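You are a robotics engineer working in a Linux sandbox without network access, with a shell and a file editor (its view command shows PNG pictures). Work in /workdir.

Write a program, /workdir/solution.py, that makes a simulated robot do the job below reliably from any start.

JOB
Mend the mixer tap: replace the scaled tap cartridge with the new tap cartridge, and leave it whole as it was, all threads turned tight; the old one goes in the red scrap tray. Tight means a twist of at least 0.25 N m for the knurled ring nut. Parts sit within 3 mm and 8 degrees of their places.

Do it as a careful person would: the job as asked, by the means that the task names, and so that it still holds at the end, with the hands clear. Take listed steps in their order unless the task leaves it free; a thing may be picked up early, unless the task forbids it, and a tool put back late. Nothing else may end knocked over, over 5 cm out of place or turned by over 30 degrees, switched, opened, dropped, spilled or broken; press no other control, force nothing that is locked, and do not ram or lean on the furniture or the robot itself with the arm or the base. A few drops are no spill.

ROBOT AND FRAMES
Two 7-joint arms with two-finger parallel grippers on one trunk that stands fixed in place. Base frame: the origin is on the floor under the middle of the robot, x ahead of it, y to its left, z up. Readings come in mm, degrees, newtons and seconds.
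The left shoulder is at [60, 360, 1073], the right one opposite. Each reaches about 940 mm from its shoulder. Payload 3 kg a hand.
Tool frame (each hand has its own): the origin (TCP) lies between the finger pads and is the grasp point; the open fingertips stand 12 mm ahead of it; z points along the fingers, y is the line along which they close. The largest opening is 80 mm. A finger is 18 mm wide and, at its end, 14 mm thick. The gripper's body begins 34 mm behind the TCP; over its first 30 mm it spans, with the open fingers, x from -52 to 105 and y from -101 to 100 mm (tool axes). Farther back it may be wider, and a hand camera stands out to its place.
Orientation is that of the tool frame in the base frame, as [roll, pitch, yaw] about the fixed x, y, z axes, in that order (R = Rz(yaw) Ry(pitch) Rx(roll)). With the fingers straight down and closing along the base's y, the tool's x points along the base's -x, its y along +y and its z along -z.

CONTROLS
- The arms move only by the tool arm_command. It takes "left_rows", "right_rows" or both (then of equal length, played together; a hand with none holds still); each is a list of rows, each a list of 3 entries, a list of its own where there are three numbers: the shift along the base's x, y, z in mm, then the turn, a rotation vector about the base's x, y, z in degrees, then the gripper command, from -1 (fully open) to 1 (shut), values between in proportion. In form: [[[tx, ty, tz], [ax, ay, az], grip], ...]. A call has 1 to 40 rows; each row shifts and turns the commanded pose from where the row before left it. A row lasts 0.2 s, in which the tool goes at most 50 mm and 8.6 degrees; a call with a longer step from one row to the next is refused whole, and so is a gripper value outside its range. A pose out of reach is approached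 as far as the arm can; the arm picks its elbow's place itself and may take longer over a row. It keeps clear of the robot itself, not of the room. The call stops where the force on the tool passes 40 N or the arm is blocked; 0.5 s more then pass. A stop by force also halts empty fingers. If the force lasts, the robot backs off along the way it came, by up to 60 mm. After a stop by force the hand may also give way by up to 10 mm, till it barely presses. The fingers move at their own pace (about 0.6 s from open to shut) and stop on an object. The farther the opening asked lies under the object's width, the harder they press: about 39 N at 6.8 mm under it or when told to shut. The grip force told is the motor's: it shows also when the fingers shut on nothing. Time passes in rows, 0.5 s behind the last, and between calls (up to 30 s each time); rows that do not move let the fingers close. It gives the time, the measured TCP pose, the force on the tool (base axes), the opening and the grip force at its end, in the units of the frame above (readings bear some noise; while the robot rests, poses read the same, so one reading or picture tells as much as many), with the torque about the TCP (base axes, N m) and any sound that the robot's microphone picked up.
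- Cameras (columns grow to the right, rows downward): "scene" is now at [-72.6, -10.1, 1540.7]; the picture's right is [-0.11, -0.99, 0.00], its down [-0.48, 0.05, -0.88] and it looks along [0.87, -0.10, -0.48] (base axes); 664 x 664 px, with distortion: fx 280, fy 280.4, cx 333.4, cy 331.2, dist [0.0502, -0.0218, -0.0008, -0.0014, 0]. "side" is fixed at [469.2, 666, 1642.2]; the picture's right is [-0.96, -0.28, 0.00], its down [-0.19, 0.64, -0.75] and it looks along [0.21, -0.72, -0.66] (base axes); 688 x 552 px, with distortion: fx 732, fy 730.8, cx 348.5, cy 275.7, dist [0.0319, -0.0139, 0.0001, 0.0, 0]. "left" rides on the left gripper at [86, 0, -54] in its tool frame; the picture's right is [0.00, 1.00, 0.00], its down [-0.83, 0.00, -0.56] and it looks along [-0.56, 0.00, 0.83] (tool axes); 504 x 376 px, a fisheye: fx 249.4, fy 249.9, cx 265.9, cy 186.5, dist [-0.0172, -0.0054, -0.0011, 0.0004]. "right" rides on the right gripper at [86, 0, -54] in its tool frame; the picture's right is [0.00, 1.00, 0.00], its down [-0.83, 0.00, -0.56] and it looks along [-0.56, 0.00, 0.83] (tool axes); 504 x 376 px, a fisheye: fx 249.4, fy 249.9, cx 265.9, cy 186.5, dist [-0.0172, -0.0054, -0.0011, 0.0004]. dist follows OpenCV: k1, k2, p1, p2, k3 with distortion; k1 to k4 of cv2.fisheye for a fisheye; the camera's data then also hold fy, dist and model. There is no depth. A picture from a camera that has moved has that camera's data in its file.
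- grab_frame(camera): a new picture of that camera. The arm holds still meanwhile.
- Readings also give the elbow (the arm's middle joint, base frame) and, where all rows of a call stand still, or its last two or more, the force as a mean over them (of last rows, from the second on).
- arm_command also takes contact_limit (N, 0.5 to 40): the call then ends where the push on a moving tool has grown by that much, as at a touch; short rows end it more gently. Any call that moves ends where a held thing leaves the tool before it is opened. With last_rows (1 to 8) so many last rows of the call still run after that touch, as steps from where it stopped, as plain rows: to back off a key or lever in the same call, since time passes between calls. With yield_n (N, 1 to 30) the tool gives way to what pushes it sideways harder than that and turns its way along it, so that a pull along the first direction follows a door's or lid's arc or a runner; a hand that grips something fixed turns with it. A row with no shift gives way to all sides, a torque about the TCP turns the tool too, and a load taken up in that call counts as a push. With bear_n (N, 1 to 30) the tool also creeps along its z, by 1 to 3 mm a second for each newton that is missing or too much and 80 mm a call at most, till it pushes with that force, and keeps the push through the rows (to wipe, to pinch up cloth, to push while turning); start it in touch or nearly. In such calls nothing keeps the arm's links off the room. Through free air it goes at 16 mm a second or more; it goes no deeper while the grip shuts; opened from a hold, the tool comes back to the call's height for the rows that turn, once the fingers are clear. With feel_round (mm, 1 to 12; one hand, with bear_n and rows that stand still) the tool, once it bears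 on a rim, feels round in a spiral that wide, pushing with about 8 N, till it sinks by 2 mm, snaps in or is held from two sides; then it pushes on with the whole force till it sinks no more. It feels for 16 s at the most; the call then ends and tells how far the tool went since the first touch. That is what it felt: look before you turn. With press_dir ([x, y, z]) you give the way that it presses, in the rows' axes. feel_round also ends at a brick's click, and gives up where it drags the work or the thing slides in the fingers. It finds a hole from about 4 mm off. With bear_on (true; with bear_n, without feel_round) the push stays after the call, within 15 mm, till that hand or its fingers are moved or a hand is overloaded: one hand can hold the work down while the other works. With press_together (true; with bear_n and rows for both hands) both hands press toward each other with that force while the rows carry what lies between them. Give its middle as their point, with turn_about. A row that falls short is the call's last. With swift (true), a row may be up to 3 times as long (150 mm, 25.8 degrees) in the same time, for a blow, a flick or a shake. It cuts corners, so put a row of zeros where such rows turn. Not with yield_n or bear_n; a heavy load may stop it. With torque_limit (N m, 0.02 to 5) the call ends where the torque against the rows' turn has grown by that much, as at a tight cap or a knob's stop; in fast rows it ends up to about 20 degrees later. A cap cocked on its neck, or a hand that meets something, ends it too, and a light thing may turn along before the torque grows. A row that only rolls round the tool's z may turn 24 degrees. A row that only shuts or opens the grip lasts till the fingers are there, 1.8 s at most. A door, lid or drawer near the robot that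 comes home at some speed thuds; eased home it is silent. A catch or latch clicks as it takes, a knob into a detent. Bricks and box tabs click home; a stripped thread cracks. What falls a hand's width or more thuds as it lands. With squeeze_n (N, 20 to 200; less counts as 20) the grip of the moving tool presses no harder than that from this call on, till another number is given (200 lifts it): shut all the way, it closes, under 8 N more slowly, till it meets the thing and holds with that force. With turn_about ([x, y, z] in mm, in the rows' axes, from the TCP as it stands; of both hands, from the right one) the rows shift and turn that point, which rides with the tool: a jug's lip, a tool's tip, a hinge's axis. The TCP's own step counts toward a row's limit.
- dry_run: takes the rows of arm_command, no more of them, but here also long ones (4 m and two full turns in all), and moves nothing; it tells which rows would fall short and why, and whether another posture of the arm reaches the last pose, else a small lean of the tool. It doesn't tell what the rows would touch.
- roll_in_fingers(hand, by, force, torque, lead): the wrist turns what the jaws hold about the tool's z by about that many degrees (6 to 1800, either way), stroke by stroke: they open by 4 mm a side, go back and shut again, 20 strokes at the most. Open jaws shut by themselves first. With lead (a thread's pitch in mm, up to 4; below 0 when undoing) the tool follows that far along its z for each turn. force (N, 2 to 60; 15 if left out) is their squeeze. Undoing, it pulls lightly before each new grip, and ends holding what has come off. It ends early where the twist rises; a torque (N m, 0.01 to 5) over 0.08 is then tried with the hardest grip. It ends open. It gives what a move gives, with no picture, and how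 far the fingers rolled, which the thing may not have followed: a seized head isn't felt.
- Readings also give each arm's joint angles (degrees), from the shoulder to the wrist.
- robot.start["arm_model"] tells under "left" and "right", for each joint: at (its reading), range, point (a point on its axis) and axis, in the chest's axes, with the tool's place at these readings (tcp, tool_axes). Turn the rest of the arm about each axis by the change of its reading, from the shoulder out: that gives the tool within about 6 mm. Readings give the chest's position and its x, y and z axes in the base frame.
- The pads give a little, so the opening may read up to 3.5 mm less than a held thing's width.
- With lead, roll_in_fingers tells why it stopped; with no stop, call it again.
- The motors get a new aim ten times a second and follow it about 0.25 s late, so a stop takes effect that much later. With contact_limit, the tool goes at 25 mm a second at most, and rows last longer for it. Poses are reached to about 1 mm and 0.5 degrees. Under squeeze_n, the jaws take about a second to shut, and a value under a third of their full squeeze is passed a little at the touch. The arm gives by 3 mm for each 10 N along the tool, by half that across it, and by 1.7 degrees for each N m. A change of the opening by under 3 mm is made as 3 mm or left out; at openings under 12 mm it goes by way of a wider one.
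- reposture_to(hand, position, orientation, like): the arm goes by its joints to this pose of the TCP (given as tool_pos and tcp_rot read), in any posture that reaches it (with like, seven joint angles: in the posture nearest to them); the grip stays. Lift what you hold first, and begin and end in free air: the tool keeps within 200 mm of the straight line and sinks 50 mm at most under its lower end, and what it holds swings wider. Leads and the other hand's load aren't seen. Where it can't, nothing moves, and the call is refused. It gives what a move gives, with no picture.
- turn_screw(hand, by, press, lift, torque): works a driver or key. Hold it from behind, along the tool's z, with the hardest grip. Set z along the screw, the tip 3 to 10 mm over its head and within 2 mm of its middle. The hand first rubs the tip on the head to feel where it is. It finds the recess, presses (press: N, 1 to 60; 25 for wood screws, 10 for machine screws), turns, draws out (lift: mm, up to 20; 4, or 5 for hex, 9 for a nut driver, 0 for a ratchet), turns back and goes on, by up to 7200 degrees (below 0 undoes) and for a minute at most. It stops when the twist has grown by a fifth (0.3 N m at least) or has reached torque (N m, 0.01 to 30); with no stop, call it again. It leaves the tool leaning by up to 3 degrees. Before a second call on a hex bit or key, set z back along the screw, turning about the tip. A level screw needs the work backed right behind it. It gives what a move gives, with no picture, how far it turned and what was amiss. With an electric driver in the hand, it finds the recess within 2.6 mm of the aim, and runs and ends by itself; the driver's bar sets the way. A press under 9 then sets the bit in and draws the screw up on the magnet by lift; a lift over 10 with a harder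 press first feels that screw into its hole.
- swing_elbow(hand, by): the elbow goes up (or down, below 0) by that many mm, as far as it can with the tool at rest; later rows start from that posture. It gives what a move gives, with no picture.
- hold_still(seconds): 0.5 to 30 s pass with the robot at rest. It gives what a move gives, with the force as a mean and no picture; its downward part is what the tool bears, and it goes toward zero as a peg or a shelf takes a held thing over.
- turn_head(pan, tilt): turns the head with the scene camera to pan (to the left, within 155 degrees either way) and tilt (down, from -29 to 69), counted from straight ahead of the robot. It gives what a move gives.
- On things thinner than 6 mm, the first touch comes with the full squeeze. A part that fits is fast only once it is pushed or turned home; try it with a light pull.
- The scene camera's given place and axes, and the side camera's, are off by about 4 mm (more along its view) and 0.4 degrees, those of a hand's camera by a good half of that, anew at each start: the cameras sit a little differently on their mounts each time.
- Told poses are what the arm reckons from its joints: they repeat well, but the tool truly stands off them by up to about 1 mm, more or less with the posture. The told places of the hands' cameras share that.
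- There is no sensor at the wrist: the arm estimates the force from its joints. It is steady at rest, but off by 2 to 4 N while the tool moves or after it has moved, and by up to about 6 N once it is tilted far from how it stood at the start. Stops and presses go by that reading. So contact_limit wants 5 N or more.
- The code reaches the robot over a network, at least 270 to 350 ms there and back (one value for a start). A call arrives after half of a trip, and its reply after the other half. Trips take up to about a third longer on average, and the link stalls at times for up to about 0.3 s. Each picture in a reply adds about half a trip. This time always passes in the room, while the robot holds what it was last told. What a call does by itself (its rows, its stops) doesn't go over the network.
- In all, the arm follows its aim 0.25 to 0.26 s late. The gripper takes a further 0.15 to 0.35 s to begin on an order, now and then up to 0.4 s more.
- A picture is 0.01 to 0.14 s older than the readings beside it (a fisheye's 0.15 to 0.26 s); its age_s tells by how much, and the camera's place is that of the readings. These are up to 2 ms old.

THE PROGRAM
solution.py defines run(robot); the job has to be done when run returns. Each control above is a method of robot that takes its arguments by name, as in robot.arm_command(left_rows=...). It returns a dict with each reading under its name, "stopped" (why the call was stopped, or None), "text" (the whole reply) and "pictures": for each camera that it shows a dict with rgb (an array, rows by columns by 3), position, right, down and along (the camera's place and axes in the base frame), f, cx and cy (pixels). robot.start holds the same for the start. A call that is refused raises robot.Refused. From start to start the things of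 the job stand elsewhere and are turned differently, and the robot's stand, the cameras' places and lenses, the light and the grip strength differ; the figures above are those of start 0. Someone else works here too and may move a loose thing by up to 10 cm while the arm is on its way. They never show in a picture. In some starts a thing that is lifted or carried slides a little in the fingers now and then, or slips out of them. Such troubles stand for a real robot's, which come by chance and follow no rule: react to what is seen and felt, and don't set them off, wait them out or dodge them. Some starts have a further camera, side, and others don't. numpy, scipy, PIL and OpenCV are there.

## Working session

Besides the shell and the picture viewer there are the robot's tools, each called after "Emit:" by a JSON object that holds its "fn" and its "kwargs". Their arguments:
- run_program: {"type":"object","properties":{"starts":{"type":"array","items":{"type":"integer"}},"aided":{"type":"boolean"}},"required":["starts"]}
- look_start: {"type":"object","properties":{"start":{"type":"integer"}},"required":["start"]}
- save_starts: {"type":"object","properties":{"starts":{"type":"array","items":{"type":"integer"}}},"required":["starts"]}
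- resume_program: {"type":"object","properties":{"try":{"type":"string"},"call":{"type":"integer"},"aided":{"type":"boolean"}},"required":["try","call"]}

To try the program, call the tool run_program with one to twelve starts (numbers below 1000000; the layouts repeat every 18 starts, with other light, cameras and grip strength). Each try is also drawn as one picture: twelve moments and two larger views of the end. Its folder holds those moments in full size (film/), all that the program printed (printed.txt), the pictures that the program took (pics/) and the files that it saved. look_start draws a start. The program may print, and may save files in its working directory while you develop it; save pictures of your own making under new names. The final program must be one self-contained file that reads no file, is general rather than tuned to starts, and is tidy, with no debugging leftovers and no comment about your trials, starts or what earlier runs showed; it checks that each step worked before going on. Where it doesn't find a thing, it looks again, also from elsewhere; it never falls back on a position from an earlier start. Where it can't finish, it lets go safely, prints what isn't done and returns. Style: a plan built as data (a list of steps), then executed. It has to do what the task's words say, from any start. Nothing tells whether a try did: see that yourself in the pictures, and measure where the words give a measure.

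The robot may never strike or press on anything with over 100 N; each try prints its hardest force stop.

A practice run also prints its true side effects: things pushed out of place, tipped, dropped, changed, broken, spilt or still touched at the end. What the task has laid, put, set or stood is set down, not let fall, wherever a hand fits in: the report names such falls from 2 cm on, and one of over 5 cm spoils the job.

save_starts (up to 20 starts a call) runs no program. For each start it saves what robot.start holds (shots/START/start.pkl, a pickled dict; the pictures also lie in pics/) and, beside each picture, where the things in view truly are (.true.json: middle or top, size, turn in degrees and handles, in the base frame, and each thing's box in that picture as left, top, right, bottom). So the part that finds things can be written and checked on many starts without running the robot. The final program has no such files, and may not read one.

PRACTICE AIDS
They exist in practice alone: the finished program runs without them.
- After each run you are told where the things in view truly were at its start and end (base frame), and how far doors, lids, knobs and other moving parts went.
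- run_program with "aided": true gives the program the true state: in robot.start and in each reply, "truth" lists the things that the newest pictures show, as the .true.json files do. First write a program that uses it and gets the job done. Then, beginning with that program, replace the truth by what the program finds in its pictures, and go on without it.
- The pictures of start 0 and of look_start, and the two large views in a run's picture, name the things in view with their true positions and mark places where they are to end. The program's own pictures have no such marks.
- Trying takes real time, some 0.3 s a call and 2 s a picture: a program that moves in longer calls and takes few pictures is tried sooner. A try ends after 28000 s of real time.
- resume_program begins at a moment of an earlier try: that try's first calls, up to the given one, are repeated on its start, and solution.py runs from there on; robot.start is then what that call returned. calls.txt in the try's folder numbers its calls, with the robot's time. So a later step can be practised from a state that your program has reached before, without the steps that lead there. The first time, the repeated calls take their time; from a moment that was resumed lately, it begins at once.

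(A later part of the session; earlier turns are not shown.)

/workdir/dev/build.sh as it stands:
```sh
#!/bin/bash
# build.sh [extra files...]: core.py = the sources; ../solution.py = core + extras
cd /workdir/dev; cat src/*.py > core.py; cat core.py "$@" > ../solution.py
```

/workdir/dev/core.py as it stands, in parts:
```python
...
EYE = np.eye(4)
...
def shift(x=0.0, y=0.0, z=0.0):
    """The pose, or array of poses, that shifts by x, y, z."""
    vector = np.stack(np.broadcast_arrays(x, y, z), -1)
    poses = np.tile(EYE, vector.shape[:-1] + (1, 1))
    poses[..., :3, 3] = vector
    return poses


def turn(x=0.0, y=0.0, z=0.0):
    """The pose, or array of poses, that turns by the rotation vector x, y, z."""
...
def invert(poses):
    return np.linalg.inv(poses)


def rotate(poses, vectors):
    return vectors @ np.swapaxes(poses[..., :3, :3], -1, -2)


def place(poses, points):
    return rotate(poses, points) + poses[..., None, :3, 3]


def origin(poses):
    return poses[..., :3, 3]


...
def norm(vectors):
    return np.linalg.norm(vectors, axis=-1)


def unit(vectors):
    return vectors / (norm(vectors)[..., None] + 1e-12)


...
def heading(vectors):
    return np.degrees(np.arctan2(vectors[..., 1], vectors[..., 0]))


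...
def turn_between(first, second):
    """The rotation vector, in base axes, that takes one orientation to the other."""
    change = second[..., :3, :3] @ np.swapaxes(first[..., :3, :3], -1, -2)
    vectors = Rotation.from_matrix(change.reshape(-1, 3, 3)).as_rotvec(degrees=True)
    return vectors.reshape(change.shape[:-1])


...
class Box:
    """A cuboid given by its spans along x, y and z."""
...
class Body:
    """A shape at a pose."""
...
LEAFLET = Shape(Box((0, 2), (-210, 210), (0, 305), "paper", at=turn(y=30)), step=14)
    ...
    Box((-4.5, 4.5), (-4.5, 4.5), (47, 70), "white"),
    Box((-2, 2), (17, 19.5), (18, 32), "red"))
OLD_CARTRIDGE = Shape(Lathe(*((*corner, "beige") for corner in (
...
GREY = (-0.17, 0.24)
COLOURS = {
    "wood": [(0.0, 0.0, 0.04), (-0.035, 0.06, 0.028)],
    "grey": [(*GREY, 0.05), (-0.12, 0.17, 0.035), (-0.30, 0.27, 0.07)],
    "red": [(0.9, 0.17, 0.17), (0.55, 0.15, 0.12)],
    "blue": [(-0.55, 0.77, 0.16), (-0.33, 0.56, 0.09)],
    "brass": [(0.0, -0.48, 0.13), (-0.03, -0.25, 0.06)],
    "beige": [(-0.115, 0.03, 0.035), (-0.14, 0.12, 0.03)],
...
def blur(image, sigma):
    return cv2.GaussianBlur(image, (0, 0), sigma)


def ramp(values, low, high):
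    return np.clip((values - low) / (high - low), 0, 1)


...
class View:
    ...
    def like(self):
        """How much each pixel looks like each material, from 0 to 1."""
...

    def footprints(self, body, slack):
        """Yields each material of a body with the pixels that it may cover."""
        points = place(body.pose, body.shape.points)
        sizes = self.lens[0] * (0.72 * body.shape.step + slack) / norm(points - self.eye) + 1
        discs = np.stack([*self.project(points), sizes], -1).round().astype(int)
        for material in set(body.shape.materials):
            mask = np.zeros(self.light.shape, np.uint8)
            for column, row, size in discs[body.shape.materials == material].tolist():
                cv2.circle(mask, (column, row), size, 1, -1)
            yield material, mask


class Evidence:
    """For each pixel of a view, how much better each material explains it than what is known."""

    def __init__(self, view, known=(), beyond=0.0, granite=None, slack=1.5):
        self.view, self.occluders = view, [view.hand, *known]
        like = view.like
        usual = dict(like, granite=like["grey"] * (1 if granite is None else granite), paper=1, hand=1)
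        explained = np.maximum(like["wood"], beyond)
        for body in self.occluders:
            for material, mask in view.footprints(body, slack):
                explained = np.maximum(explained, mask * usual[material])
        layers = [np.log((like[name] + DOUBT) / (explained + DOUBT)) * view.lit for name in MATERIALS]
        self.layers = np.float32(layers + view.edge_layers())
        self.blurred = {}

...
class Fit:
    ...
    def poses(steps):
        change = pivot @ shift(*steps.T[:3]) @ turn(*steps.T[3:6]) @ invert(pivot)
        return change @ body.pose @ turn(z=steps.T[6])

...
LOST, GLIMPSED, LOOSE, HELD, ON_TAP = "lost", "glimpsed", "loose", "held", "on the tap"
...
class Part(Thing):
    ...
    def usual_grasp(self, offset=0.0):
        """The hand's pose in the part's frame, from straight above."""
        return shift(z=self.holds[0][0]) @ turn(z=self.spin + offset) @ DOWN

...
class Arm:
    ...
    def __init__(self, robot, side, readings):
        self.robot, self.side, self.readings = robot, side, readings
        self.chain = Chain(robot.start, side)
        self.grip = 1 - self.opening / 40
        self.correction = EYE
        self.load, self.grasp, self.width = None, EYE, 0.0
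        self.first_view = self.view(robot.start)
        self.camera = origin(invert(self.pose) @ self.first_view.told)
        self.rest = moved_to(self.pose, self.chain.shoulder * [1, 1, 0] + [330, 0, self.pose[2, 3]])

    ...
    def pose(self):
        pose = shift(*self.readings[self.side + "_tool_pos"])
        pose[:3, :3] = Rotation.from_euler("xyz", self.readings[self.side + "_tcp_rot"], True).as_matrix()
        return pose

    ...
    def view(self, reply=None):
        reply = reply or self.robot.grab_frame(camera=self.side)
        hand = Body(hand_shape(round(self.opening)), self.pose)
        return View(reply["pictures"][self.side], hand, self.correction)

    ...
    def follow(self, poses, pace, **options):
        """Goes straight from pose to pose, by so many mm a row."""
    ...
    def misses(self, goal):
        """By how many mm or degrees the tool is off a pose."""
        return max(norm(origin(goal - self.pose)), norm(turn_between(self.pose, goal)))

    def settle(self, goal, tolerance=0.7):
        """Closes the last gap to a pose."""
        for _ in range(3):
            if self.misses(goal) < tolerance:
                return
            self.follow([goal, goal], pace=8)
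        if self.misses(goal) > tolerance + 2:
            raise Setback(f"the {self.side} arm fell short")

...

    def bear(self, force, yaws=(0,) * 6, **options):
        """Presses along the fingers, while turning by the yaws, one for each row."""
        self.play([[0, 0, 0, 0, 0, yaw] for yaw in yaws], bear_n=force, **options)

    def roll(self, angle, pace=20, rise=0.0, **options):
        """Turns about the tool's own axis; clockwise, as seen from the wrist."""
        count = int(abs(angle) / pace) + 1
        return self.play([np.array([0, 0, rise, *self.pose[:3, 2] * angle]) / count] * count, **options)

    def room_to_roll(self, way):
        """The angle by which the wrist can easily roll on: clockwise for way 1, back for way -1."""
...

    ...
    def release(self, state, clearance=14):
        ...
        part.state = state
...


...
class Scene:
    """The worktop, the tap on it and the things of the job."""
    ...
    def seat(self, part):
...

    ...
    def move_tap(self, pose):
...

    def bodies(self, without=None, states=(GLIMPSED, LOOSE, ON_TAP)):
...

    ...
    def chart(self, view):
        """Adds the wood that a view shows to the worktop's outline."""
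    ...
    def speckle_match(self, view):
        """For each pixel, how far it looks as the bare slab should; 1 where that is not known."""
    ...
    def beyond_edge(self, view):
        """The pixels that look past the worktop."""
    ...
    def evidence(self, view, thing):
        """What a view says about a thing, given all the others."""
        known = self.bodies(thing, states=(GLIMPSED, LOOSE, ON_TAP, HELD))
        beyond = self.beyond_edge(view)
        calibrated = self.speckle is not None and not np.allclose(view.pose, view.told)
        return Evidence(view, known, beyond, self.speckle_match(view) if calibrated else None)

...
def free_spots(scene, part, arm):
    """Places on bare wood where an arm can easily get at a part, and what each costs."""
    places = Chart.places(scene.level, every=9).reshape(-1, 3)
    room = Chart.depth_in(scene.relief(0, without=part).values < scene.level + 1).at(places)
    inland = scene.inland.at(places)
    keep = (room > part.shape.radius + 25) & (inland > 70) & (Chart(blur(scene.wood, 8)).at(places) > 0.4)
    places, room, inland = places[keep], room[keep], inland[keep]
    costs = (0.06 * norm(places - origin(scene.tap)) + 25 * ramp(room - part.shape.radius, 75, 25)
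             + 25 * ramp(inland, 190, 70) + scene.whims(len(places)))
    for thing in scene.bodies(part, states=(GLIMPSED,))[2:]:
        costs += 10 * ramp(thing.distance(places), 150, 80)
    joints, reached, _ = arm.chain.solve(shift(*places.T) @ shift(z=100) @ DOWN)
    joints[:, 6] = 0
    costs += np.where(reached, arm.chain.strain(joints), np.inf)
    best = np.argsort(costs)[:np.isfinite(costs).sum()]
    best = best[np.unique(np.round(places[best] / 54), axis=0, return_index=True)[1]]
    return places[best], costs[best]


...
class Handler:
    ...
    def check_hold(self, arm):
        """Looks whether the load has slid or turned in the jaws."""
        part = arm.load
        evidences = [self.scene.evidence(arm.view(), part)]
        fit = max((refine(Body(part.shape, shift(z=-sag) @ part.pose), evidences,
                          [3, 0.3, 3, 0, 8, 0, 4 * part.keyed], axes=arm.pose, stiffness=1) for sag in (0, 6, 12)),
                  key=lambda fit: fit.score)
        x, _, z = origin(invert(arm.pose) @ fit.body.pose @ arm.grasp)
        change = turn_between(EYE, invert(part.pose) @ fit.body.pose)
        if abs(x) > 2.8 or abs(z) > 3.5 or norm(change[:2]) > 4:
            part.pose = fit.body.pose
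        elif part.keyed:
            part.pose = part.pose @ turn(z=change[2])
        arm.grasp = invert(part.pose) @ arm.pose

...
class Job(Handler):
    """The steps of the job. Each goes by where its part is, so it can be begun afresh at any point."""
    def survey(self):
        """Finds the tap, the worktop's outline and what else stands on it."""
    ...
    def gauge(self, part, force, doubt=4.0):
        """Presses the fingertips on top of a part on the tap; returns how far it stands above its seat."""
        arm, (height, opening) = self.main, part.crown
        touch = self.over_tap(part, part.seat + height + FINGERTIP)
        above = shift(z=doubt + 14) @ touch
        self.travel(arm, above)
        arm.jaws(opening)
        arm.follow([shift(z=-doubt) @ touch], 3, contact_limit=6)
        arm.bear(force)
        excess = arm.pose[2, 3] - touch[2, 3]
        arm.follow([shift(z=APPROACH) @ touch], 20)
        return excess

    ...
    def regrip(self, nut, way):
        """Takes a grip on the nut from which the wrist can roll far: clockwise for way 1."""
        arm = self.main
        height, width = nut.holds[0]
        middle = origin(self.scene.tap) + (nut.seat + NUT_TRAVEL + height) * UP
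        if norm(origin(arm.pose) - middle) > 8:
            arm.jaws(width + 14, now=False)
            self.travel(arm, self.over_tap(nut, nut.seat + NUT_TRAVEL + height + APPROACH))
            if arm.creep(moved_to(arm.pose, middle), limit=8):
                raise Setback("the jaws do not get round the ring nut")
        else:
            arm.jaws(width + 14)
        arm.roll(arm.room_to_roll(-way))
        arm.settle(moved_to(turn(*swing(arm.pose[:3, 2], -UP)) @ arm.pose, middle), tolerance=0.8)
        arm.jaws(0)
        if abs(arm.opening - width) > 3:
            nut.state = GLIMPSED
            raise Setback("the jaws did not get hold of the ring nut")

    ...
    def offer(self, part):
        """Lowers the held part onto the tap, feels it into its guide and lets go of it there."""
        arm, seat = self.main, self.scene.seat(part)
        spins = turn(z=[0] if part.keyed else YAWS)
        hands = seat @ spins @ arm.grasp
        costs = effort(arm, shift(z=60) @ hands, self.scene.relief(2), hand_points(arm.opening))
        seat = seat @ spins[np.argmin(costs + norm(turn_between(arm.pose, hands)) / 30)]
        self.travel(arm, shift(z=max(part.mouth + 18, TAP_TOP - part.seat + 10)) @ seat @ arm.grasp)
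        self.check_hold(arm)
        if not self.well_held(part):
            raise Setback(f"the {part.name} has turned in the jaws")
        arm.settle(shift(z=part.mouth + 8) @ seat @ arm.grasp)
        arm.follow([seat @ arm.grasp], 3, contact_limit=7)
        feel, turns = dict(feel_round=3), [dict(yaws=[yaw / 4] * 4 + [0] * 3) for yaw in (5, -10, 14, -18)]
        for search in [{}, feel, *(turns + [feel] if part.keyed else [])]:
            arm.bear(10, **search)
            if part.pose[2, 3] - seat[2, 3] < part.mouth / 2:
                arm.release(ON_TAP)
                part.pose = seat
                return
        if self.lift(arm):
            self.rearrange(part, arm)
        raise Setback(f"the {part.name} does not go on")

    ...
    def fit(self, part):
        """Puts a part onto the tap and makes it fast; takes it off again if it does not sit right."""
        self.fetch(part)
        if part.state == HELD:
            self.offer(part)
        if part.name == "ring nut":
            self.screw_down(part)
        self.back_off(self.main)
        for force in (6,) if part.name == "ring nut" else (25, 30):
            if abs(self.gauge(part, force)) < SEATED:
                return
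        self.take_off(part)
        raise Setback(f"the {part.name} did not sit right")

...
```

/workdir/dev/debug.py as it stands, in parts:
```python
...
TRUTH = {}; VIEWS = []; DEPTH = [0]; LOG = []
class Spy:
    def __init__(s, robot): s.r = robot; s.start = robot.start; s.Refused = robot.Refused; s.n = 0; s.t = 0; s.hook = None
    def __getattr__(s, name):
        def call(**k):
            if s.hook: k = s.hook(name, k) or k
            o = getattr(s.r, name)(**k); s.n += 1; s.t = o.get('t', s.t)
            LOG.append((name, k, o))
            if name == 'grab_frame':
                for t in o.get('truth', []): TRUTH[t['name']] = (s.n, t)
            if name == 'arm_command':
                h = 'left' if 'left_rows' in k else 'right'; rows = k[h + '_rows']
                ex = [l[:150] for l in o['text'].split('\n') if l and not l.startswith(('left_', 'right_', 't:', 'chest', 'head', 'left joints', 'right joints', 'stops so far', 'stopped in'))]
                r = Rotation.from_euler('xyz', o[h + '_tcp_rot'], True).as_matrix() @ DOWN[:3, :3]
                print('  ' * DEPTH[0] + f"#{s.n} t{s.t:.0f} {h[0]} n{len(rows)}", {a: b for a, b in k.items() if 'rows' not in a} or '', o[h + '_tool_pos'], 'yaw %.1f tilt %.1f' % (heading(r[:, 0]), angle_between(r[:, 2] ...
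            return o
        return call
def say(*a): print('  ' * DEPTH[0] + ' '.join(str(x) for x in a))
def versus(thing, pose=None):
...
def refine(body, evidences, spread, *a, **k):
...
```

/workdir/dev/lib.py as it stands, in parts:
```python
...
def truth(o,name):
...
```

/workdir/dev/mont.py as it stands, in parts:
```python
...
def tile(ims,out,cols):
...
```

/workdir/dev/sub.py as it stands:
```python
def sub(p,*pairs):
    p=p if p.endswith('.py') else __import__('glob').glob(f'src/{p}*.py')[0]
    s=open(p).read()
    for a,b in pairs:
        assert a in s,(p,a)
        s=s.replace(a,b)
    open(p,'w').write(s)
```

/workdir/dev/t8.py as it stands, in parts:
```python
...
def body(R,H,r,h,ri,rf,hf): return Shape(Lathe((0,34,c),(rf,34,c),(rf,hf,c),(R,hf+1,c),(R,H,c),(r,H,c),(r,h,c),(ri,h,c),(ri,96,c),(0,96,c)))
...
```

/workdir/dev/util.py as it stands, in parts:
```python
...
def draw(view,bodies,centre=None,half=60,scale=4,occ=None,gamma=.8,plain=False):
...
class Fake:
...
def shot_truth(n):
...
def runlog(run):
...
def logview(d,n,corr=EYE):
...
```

View /workdir/dev/m.png

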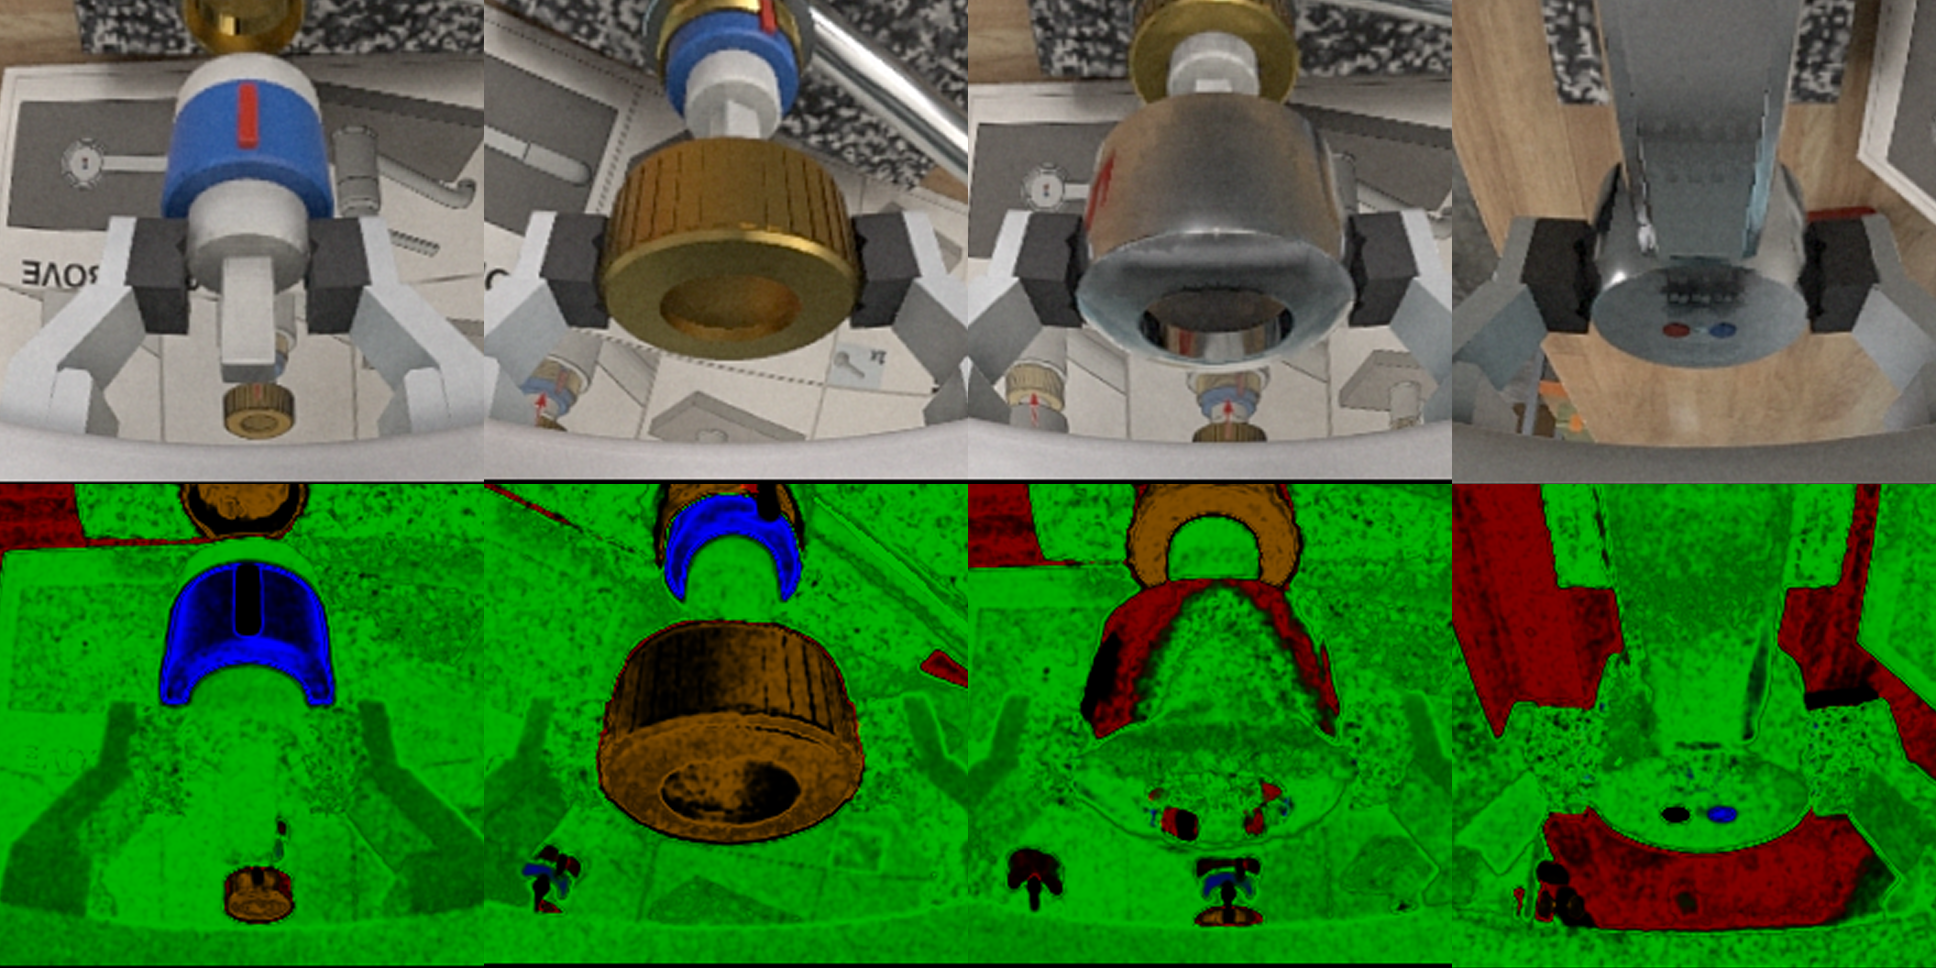

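```bash
cd /workdir/dev; cat > t16.py <<'E'
from util import *
d=runlog('017')
def chroma_of(v):
    logs = np.log(blur(v.rgb, 0.8) + 8)
    chroma = logs[..., [0, 2]] - logs[..., [1]]
    counts = np.histogram2d(*chroma[v.lit].T, 200, [(-1, 1)] * 2)[0]
    counts = blur(counts, 2)
    both = counts * np.roll(counts, np.round(np.multiply(GREY, -100)).astype(int), (0, 1)) ** 0.5
    wood = (np.array(np.unravel_index(both.argmax(), both.shape)) + 0.5) / 100 - 1
    is_wood = v.lit & (norm(chroma - wood) < 0.06)
    return chroma - np.median(chroma[is_wood], axis=0),wood
import matplotlib; matplotlib.use('Agg'); import matplotlib.pyplot as plt
fig,ax=plt.subplots(2,3,figsize=(16,10))
for a,n in zip(ax.ravel(),(96,118,90,92,113,85)):
    v=logview(d,n); c,w=chroma_of(v)
    h=np.histogram2d(*c[v.lit].T,200,[(-1.3,1.3)]*2)[0]
    a.imshow(np.log(h.T+1),origin='lower',extent=(-1.3,1.3,-1.3,1.3)); a.set_title(f'{n} {w}')
    for name,bl in COLOURS.items():
        for r,b,s in bl: a.add_patch(plt.Circle((r,b),s,fill=False,color='r'))
plt.tight_layout(); plt.savefig('m.png',dpi=90)
E
rm -f m.png; python t16.py
```

```text
Traceback (most recent call last):
  File "/workdir/dev/t16.py", line 12, in <module>
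    import matplotlib; matplotlib.use('Agg'); import matplotlib.pyplot as plt
    ^^^^^^^^^^^^^^^^^
ModuleNotFoundError: No module named 'matplotlib'
```

View /workdir/dev/m.png

```text
The path /workdir/dev/m.png does not exist. Please provide a valid path.
```

```bash
cd /workdir/dev; python - <<'E'
s=open('t16.py').read()
s=s[:s.index('import matplotlib')]+'''
ims=[]
for n in (96,118,90,92,113,85):
    v=logview(d,n); c,w=chroma_of(v)
    h=np.histogram2d(*c[v.lit].T,260,[(-1.3,1.3)]*2)[0]
    im=cv2.resize(cv2.applyColorMap(np.uint8(np.clip(np.log(h.T+1)*45,0,255)),cv2.COLORMAP_VIRIDIS),None,fx=2,fy=2,interpolation=0)
    for name,bl in COLOURS.items():
        for r,b,s in bl: cv2.circle(im,(int((r+1.3)*200),int((b+1.3)*200)),int(s*200),(0,0,255),1)
    cv2.putText(im,f'{n} {w}',(4,14),0,.5,(255,255,255)); ims.append(im)
tile(ims,'m.png',3)
'''
open('t16.py','w').write(s)
E
rm -f m.png; python t16.py
```

```text
(no output)
```

View /workdir/dev/m.png

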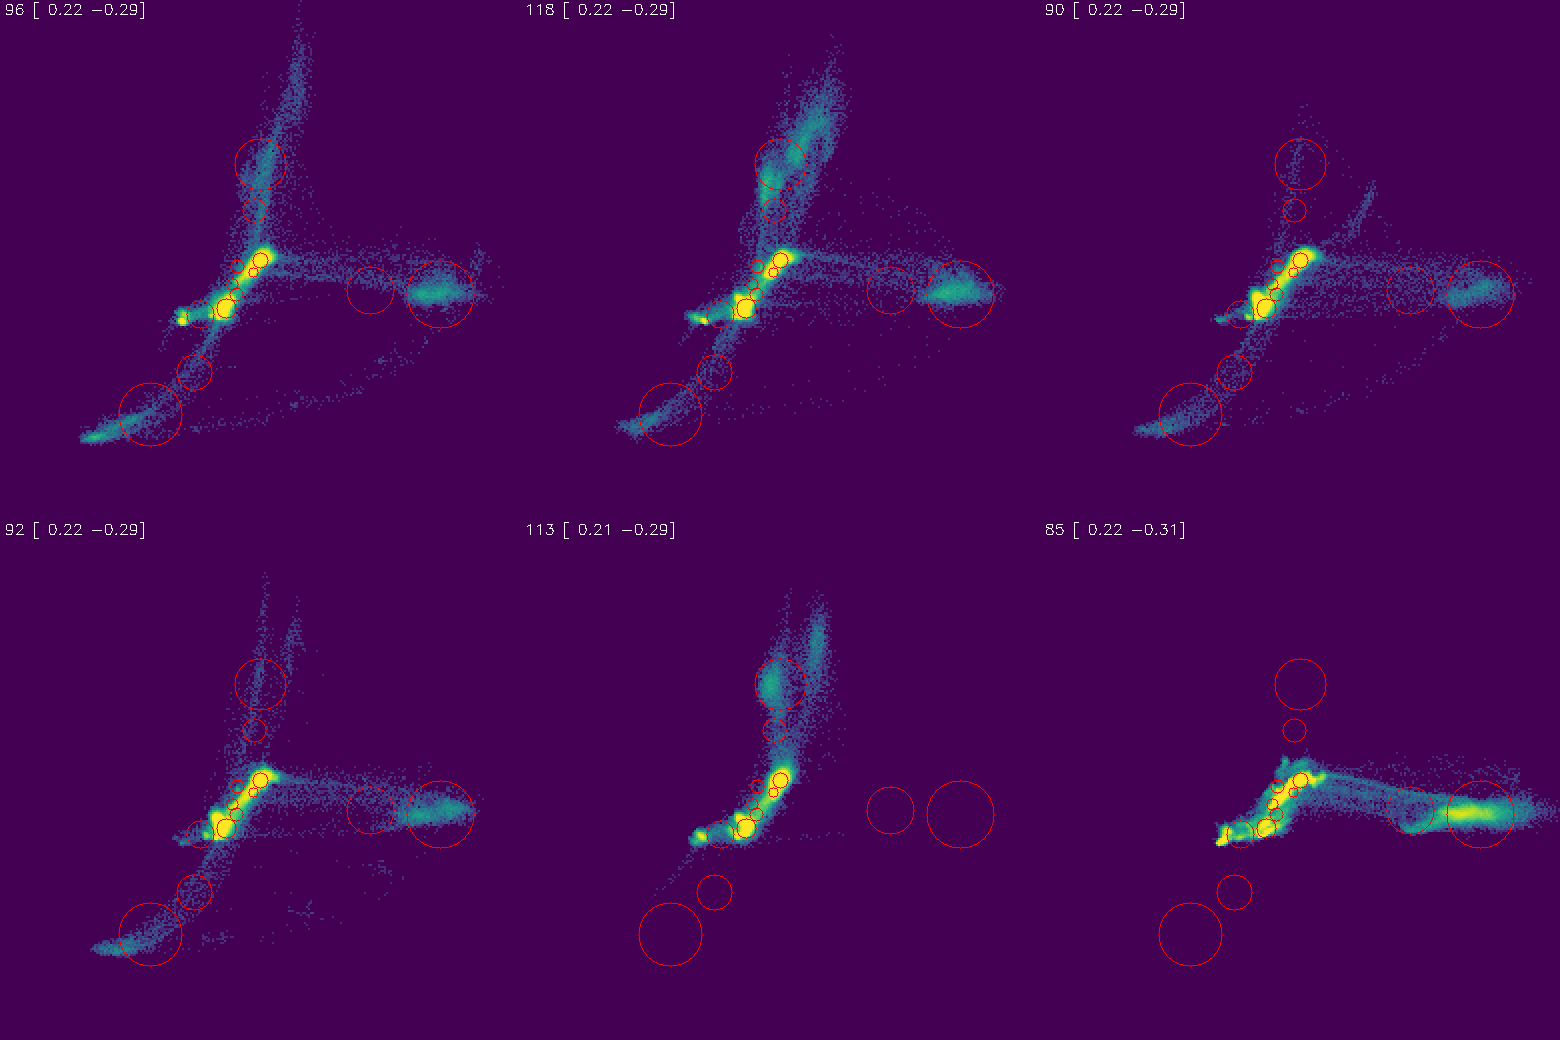

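```bash
cd /workdir/dev; python - <<'E'
from sub import sub
sub('10',("    return rotate(poses, points) + poses[..., None, :3, 3]","    return rotate(poses, np.atleast_2d(points)) + poses[..., None, :3, 3]"))
sub('20',('"grey": [(*GREY, 0.05), (-0.12, 0.17, 0.035), (-0.30, 0.27, 0.07)],','"grey": [(*GREY, 0.05), (-0.12, 0.17, 0.035), (-0.30, 0.27, 0.07), (-0.38, 0.29, 0.04)],'),
 ('"red": [(0.9, 0.17, 0.17), (0.55, 0.15, 0.12)],','"red": [(0.9, 0.17, 0.17), (0.55, 0.15, 0.12), (1.2, 0.17, 0.17)],'),
 ('"blue": [(-0.55, 0.77, 0.16), (-0.33, 0.56, 0.09)],','"blue": [(-0.55, 0.77, 0.16), (-0.33, 0.56, 0.09), (-0.82, 0.87, 0.16)],'),
 ('"brass": [(0.0, -0.48, 0.13), (-0.03, -0.25, 0.06)],','"brass": [(0.0, -0.48, 0.13), (-0.03, -0.25, 0.06), (0.15, -0.75, 0.16)],'),
 ("known=(), beyond=0.0, granite=None, slack=1.5):","known=(), beyond=0.0, granite=1.0, paper=1.0):"),
 ('granite=like["grey"] * (1 if granite is None else granite), paper=1, hand=1)','granite=like["grey"] * granite, paper=paper, hand=1)'),
 ("view.footprints(body, slack)","view.footprints(body)"),("def footprints(self, body, slack):","def footprints(self, body):"),("(0.72 * body.shape.step + slack)","(0.72 * body.shape.step + 1.5)"))
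sub('40',('''        beyond = self.beyond_edge(view)
        calibrated = self.speckle is not None and not np.allclose(view.pose, view.told)
        return Evidence(view, known, beyond, self.speckle_match(view) if calibrated else None)''',
'''        if thing.state == HELD:
            return Evidence(view, known, view.like["grey"] * self.beyond_edge(view), paper=view.like["grey"])
        calibrated = self.speckle is not None and not np.allclose(view.pose, view.told)
        return Evidence(view, known, self.beyond_edge(view), self.speckle_match(view) if calibrated else 1)'''))
E
grep -n "slack=" t*.py | head; ./build.sh debug.py
cat > t15.py <<'E'
from util import *
d=runlog('017')
S=Scene(); T=S.things
S.move_tap(shift(698.3,100.2,910.4)@turn(z=90.08))
T['leaflet'].pose=shift(869.4,155.6,1043.4)@turn(z=3.3)@shift(*-LEAFLET.middle); T['leaflet'].state=GLIMPSED
for n in (10,12,14): S.chart(logview(d,n))
ims=[]
for n,name,tn in ((96,'new cartridge','new tap cartridge'),(118,'ring nut','knurled ring nut'),(166,'dome','tap dome'),(184,'lever','tap lever')):
    v=logview(d,n,shift(-.2,-.6,0)@turn(y=.1)); p=T[name]; p.state=HELD; H=v.hand.pose
    ev=[S.evidence(v,p)]
    print(name,v.truth[tn]['centre'])
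    for dx,dz,dt in ((0,0,0),(3,0,0),(-3,0,0),(0,5,0),(0,-4,0),(0,0,6),(0,0,-6)):
        p.pose=H@shift(dx,0,dz)@turn(y=dt)@invert(p.usual_grasp())
        f=refine(Body(p.shape,p.pose),ev,[3,.3,3,0,8,0,4*p.keyed],axes=H,stiffness=1)
        g=invert(H)@f.body.pose@p.usual_grasp()
        print('   ',dx,dz,dt,'q %.2f s %.1f'%(f.quality,f.score),f.body.middle,origin(g),turn_between(EYE,g))
        if dx==dz==dt==0: ims.append(draw(v,[f.body],origin(H)-[0,0,10],half=110,scale=2.2,occ=[f.body,v.hand]))
    p.state=ON_TAP; p.pose=S.seat(p)
tile(ims,'m.png',4)
E
rm -f m.png; python t15.py
```

```text
new cartridge [696.0, 100.0, 1120.0]
    0 0 0 q 0.70 s 57.1 [ 697.7   100.71 1120.23] [-0.14  0.23  1.46] [-0.01 -1.17  0.98]
    3 0 0 q 0.65 s 51.5 [ 695.45  100.67 1123.09] [ 2.31  0.22 -1.41] [-0.02 -1.88  1.  ]
    -3 0 0 q 0.72 s 58.7 [ 698.42  100.71 1119.59] [-1.1   0.23  2.11] [-0.   -0.26  0.95]
    0 5 0 q 0.72 s 59.7 [ 698.73  100.72 1119.17] [-1.57  0.24  2.54] [0.   0.32 0.9 ]
    0 -4 0 q 0.63 s 49.7 [ 694.84  100.67 1123.96] [ 3.06  0.23 -2.28] [-0.02 -2.4   0.89]
    0 0 6 q 0.69 s 56.3 [ 697.27  100.71 1120.85] [0.18 0.24 0.84] [-0.01 -0.75  0.95]
    0 0 -6 q 0.70 s 57.3 [ 697.85  100.71 1120.13] [-0.26  0.23  1.55] [-0.01 -1.28  0.98]
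ring nut [699.0, 100.0, 1096.0]
    0 0 0 q 0.91 s 54.0 [ 699.39  100.52 1096.06] [-1.55  0.14  0.83] [0.   0.72 0.  ]
    3 0 0 q 0.90 s 53.0 [ 699.    100.27 1096.34] [-1.11  0.12  0.56] [0.   0.95 0.  ]
    -3 0 0 q 0.92 s 54.8 [ 699.8   100.75 1095.76] [-2.    0.14  1.13] [0.   0.47 0.  ]
    0 5 0 q 0.92 s 54.8 [ 699.83  100.77 1095.68] [-2.03  0.13  1.21] [0.   0.51 0.  ]
    0 -4 0 q 0.90 s 53.2 [ 699.09  100.32 1096.32] [-1.21  0.12  0.57] [0.   0.85 0.  ]
    0 0 6 q 0.91 s 53.7 [ 699.28  100.44 1096.13] [-1.44  0.13  0.76] [-0.    0.88  0.  ]
    0 0 -6 q 0.92 s 54.2 [ 699.53  100.59 1095.96] [-1.69  0.13  0.93] [0.   0.54 0.  ]
dome [699.0, 100.0, 1103.0]
    0 0 0 q 0.38 s 16.2 [ 699.12  100.31 1103.54] [-0.15  0.24  0.51] [-0.   -1.16  0.  ]
    3 0 0 q 0.38 s 15.8 [ 698.69  100.31 1103.86] [0.27 0.24 0.19] [-0.  -1.1  0. ]
    -3 0 0 q 0.39 s 16.3 [ 699.5   100.31 1103.19] [-0.53  0.24  0.86] [-0.   -1.08  0.  ]
    0 5 0 q 0.39 s 16.3 [ 699.63  100.31 1102.92] [-0.7   0.24  1.13] [-0.   -0.84  0.  ]
    0 -4 0 q 0.38 s 15.8 [ 698.79  100.3  1103.86] [0.19 0.23 0.19] [-0.   -1.18  0.  ]
    0 0 6 q 0.38 s 16.1 [ 699.04  100.31 1103.55] [-0.09  0.23  0.5 ] [-0.   -0.96  0.  ]
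    0 0 -6 q 0.38 s 16.2 [ 699.21  100.3  1103.5 ] [-0.21  0.23  0.55] [-0.  -1.4  0. ]
lever [699.0, 139.0, 1115.0]
    0 0 0 q 0.57 s 38.1 [ 699.03  138.83 1114.83] [-0.48  0.12  0.52] [0.   1.3  0.17]
    3 0 0 q 0.53 s 36.4 [ 699.04  141.   1115.58] [ 1.69  0.1  -0.49] [0.   0.91 0.18]
    -3 0 0 q 0.57 s 38.3 [ 699.    136.61 1114.06] [-2.69  0.09  1.56] [0.   1.7  0.18]
    0 5 0 q 0.58 s 38.9 [ 699.01  136.92 1113.94] [-2.39  0.1   1.53] [0.   1.48 0.16]
    0 -4 0 q 0.47 s 29.2 [ 699.67  138.83 1117.87] [-0.29  0.06 -0.05] [0.05 4.93 1.19]
    0 0 6 q 0.49 s 27.1 [ 700.07  136.37 1119.24] [-2.51  0.04  0.3 ] [0.12 7.5  1.82]
    0 0 -6 q 0.57 s 38.4 [ 699.02  138.59 1114.54] [-0.72  0.12  0.71] [0.   1.16 0.15]
```

View /workdir/dev/m.png

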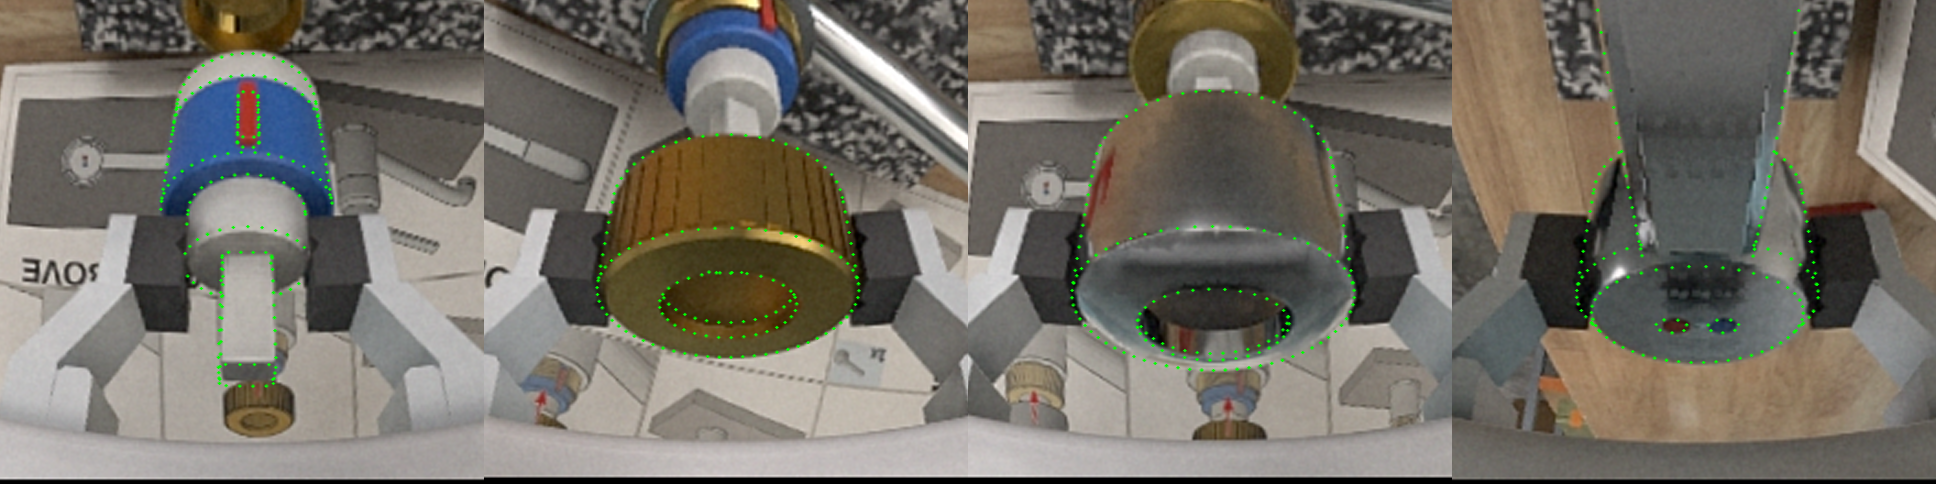

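```bash
cd /workdir/dev; python - <<'E'
from sub import sub
sub('15',('Box((-2, 2), (17, 19.5), (18, 32), "red")','Box((-2, 2), (17, 19.5), (15, 32), "red")'))
sub('60',("[3, 0.3, 3, 0, 8, 0, 4 * part.keyed], axes=arm.pose, stiffness=1)","[1.2, 0.3, 4, 0, 6, 0, 4 * part.keyed], axes=arm.pose, stiffness=2)"))
sub('30',('''    def settle(self, goal, tolerance=0.7):
        """Closes the last gap to a pose."""
        for _ in range(3):
            if self.misses(goal) < tolerance:
                return
            self.follow([goal, goal], pace=8)
''','''    def settle(self, goal, tolerance=0.9):
        """Closes the last gap to a pose; it aims a little short, as the arm overshoots."""
        for _ in range(3):
            if self.misses(goal) < tolerance:
                return
            aim = shift(*0.4 * unit(origin(self.pose - goal))) @ goal
            self.follow([aim, aim], pace=8)
'''),("yaws=(0,) * 6","yaws=(0,) * 8"))
sub('50',("costs = (0.06 * norm(places - origin(scene.tap)) + 25 * ramp(room - part.shape.radius, 75, 25)","costs = (0.08 * norm(places - origin(scene.tap)) + 15 * ramp(room - part.shape.radius, 60, 25)"))
sub('70',("        arm.roll(arm.room_to_roll(-way))\n","        arm.roll(arm.room_to_roll(-way), rise=2 * way)\n"),
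 (", middle), tolerance=0.8)",", middle))"),
 ('''                arm.release(ON_TAP)
                part.pose = seat
''','''                if part.name != "ring nut":
                    arm.bear(22)
                arm.release(ON_TAP)
                part.pose = seat
'''),
 ('''        arm.bear(force)
''','''        arm.bear(min(force, 30))
        if force > 30:
            arm.follow([shift(z=-16) @ arm.pose], 1, contact_limit=force)
'''),("else (25, 30):","else (25, 30, 40):"))
E
./build.sh debug.py; grep -i -A12 "at the end\|at its end" /workdir/runs/017_start3/*.txt | head -40; ls /workdir/runs/017_start3
```

```text
calls.txt
film
film.png
log.pkl
pics
printed.txt
solution.py
```

Emit:
{"fn": "run_program", "kwargs": {"starts": [0,10], "aided": true}}

```text
start 0: the program ran to its end; ended at 18 s after 25 calls; force stops 0; side effects: none; picture: runs/018_start0/film.png
truly, at the start (base frame, mm): new tap cartridge middle [621.0, 25.0, 945.0], turned -126.0 degrees; tap dome middle [698.0, 150.0, 1036.0], turned -90.0 degrees; tap lever middle [698.0, 189.0, 1077.0], turned -90.0 degrees; tray top [622.0, -149.0, 914.0], turned -79.0 degrees
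truly, at the end (base frame, mm): new tap cartridge middle [621.0, 25.0, 945.0], turned -126.0 degrees; tap dome middle [698.0, 150.0, 1036.0], turned -90.0 degrees; tap lever middle [698.0, 189.0, 1077.0], turned -90.0 degrees; tray top [622.0, -149.0, 914.0], turned -79.0 degrees
find the tap and the things around it
  fit flat q 0.44 s 1772 leaflet [ 957.2   89.2 1037.2] tilt 0 yaw -179.6
  fit flat q 1.32 s 1200 tray [ 622.1 -149.2  917.2] tilt 0 yaw -79.3
  fit flat q 0.89 s 143 new cartridge [623.4  26.2 939.7] tilt 0 yaw 55.8
measure where the tap stands
  setback: -1.0025 is not a number from -1 to 1
> recover
  setback: -1.0025 is not a number from -1 to 1
> recover
  setback: -1.0025 is not a number from -1 to 1
> recover
  setback: -1.0025 is not a number from -1 to 1
> recover
  setback: -1.0025 is not a number from -1 to 1
> recover
  setback: -1.0025 is not a number from -1 to 1
> recover
  setback: -1.0025 is not a number from -1 to 1
> recover
  setback: -1.0025 is not a number from -1 to 1
> recover
  setback: -1.0025 is not a number from -1 to 1
> recover
  setback: -1.0025 is not a number from -1 to 1
> recover
  setback: -1.0025 is not a number from -1 to 1
> recover
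  setback: -1.0025 is not a number from -1 to 1
Stopping, as there were too many setbacks. Not done: measure where the tap stands; pull off the lever; pull off the dome; unscrew the ring nut; put the scaled cartridge into the tray; seat the new cartridge; screw the ring nut tight; push the dome on; push the lever on; clear the hands.
> recover
#1 t14 l n8  [389.9, 360.0, 1355.9] yaw -0.1 tilt 0.0 F [0.2, 0.0, -1.5] Tz -0.02 w 80.1  
  setback: -1.0025 is not a number from -1 to 1
> recover
> recover
  setback: -1.0025 is not a number from -1 to 1
> recover
> recover
  setback: -1.0025 is not a number from -1 to 1
> recover
> recover
  setback: -1.0025 is not a number from -1 to 1
> recover
> recover
  setback: -1.0025 is not a number from -1 to 1
> recover
> recover
  setback: -1.0025 is not a number from -1 to 1
> recover
> recover
  setback: -1.0025 is not a number from -1 to 1
> recover
> recover
  setback: -1.0025 is not a number from -1 to 1
> recover
> recover
  setback: -1.0025 is not a number from -1 to 1
> recover
> recover
  setback: -1.0025 is not a number from -1 to 1
> recover
> recover
  setback: -1.0025 is not a number from -1 to 1
> recover
> recover
  setback: -1.0025 is not a number from -1 to 1

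start 10: the program ran to its end; ended at 21 s after 25 calls; force stops 0; side effects: none; picture: runs/018_start10/film.png
truly, at the start (base frame, mm): new tap cartridge middle [522.0, 143.0, 945.0], turned 116.0 degrees; tap dome middle [648.0, 150.0, 1036.0], turned -90.0 degrees; tap lever middle [648.0, 189.0, 1077.0], turned -90.0 degrees; tray top [614.0, -97.0, 914.0], turned 173.0 degrees; red scrap tray middle [614.0, -97.0, 922.0], turned 173.0 degrees
truly, at the end (base frame, mm): new tap cartridge middle [522.0, 143.0, 945.0], turned 116.0 degrees; tap dome middle [648.0, 150.0, 1036.0], turned -90.0 degrees; tap lever middle [648.0, 189.0, 1077.0], turned -90.0 degrees; tray top [614.0, -97.0, 914.0], turned 173.0 degrees; red scrap tray middle [614.0, -97.0, 922.0], turned 173.0 degrees
find the tap and the things around it
  fit flat q 0.35 s 591 leaflet [ 772.2  118.2 1041.2] tilt 0 yaw -7.4
  fit flat q 0.41 s 1283 leaflet [ 917.7  101.9 1041.2] tilt 0 yaw 172.8
  fit flat q 1.24 s 1075 tray [614.2 -97.3 921.2] tilt 0 yaw 173.5
  fit flat q 0.74 s 123 new cartridge [519.3 141.  943.7] tilt 0 yaw 153.9
measure where the tap stands
  setback: -1.0025 is not a number from -1 to 1
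> recover
  setback: -1.0025 is not a number from -1 to 1
> recover
  setback: -1.0025 is not a number from -1 to 1
> recover
  setback: -1.0025 is not a number from -1 to 1
> recover
  setback: -1.0025 is not a number from -1 to 1
> recover
  setback: -1.0025 is not a number from -1 to 1
> recover
  setback: -1.0025 is not a number from -1 to 1
> recover
  setback: -1.0025 is not a number from -1 to 1
> recover
  setback: -1.0025 is not a number from -1 to 1
> recover
  setback: -1.0025 is not a number from -1 to 1
> recover
  setback: -1.0025 is not a number from -1 to 1
> recover
  setback: -1.0025 is not a number from -1 to 1
Stopping, as there were too many setbacks. Not done: measure where the tap stands; pull off the lever; pull off the dome; unscrew the ring nut; put the scaled cartridge into the tray; seat the new cartridge; screw the ring nut tight; push the dome on; push the lever on; clear the hands.
> recover
#1 t16 l n7  [390.1, 360.1, 1281.6] yaw -0.1 tilt 0.1 F [-1.2, -0.5, 1.2] Tz -0.11 w 80.1  
  setback: -1.0025 is not a number from -1 to 1
> recover
> recover
  setback: -1.0025 is not a number from -1 to 1
> recover
> recover
  setback: -1.0025 is not a number from -1 to 1
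> recover
> recover
  setback: -1.0025 is not a number from -1 to 1
> recover
> recover
  setback: -1.0025 is not a number from -1 to 1
> recover
> recover
  setback: -1.0025 is not a number from -1 to 1
> recover
> recover
  setback: -1.0025 is not a number from -1 to 1
> recover
> recover
  setback: -1.0025 is not a number from -1 to 1
> recover
> recover
  setback: -1.0025 is not a number from -1 to 1
> recover
> recover
  setback: -1.0025 is not a number from -1 to 1
> recover
> recover
  setback: -1.0025 is not a number from -1 to 1
> recover
> recover
  setback: -1.0025 is not a number from -1 to 1
```

```bash
cd /workdir/dev; python - <<'E'
from sub import sub
sub('30',("        self.grip = 1 - self.opening / 40\n","        self.grip = -1.0\n"))
sub('debug.py',("class Spy:","import builtins\nTRACE = open('trace.txt', 'w')\ndef trace(*a): builtins.print(*a, file=TRACE, flush=True)\ndef print(*a): builtins.print(*a); trace(*a)\nclass Spy:"),
 ("                print('  ' * DEPTH[0] + f\"#{s.n}","                trace('  ' * DEPTH[0] + f\"#{s.n}"),("def say(*a): print(","def say(*a): trace("))
E
./build.sh debug.py; cat t9.py; python - <<'E'
from util import *
for n in range(18):
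    t=shot_truth(n); print(n,t.get('tap dome',{}).get('centre'),{k:v for k,v in t.get('tap leaflet',{}).items() if k in('centre','size','yaw','tilt','top')})
E
```

```text
from util import *
ims=[]
for n in SHOTS:
    r=Fake(n); rd=dict(r.start); arms=[Arm(r,s,rd) for s in('left','right')]; T=shot_truth(n)
    views=[a.first_view for a in arms]; t=time.time(); f=find_tap(views); dt=time.time()-t
    d=T['tap dome']; tp=shift(*d['centre'][:2],910)@turn(z=d['yaw']+180); D=invert(tp)@f.body.pose
    s=Scene(); s.move_tap(f.body.pose); msg=''
    for k in('lever','dome'): s.things[k].state=ON_TAP
    s.move_tap(f.body.pose)
    t=time.time()
    for v in views: s.chart(v)
    for name,tn in(('leaflet','tap leaflet'),('tray','tray'),('new cartridge','new tap cartridge')):
        th=s.things[name]; ev=[s.evidence(v,th) for v in views]
        fits=[s.match(th,p,ev) for p in s.hot_spots(th,ev,2)]
        if not fits: msg+=' | none'; continue
        b=max(fits,key=lambda f:f.score); th.pose=b.body.pose; th.state=GLIMPSED
        tt=T.get(tn); c=np.array(tt.get('centre') or tt.get('top')) if tt else None
        msg+=' | %s q%.2f %s'%(name[:4],b.quality,(th.middle-c)[:2].round() if tt else th.middle.round())
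    print(n,'q %.2f'%f.quality,D[:3,3].round(1),round(heading(D[:3,0]),1),'%.1fs'%dt,msg,'%.1fs'%(time.time()-t),flush=True)
    im=cv2.resize(np.uint8(np.dstack([s.wood*255,(s.inland.values>0)*120,(s.relief(0).values>s.level+1)*255]))[::-1,::-1],None,fx=.33,fy=.33,interpolation=cv2.INTER_AREA)
    cv2.putText(im,str(n),(4,14),0,.5,(255,255,255)); ims.append(im)
tile(ims,'../m.png',6)
0 [698.0, 150.0, 1036.0] {}
1 [748.0, 150.0, 1036.0] {}
2 [387.0, 529.0, 1036.0] {}
3 [698.0, 100.0, 1036.0] {}
4 [648.0, 50.0, 1036.0] {}
5 [648.0, 50.0, 1036.0] {}
6 [698.0, 100.0, 1036.0] {}
7 [698.0, 100.0, 1036.0] {}
8 [698.0, 100.0, 1036.0] {}
9 [648.0, 150.0, 1036.0] {}
10 [648.0, 150.0, 1036.0] {}
11 [648.0, 150.0, 1036.0] {}
12 [648.0, 100.0, 1036.0] {}
13 [748.0, 200.0, 1036.0] {}
14 [648.0, 100.0, 1036.0] {}
15 [698.0, 200.0, 1036.0] {}
16 [748.0, 200.0, 1036.0] {}
17 [698.0, 150.0, 1036.0] {}
```

```bash
cd /workdir/dev; cat > t17.py <<'E'
from util import *
ims=[]
for n in map(int,sys.argv[1:]):
    r=Fake(n); j=Job(r); j.survey(); s=j.scene; L=s.things['leaflet']
    print(n,L.state,origin(invert(s.tap)@L.pose),origin(L.pose),heading(L.pose[:3,0]))
    for a in j.arms: ims.append(draw(a.first_view,s.bodies(),scale=.95))
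tile(ims,'m.png',4)
E
rm -f m.png; python t17.py 0 10 3 2 5 13
```

```text
0 glimpsed [ -64.21 -178.97    1.  ] [880.1   88.76 905.65] 0.36426806823103114
10 glimpsed [ -38.68 -192.88    1.  ] [841.15 111.55 909.65] -7.18962240451403
3 glimpsed [ 50.97 -91.55   1.  ] [792.23 151.18 911.81] 3.2425290493646606
2 glimpsed [ -52.49 -166.1     1.  ] [543.86 607.09 902.81] 54.18380215950132
5 glimpsed [ -81.97 -141.8     1.  ] [789.39 -30.77 910.17] -6.276634670507352
13 glimpsed [  24.13 -122.12    1.  ] [874.1  223.98 909.56] -3.41940332722548
```

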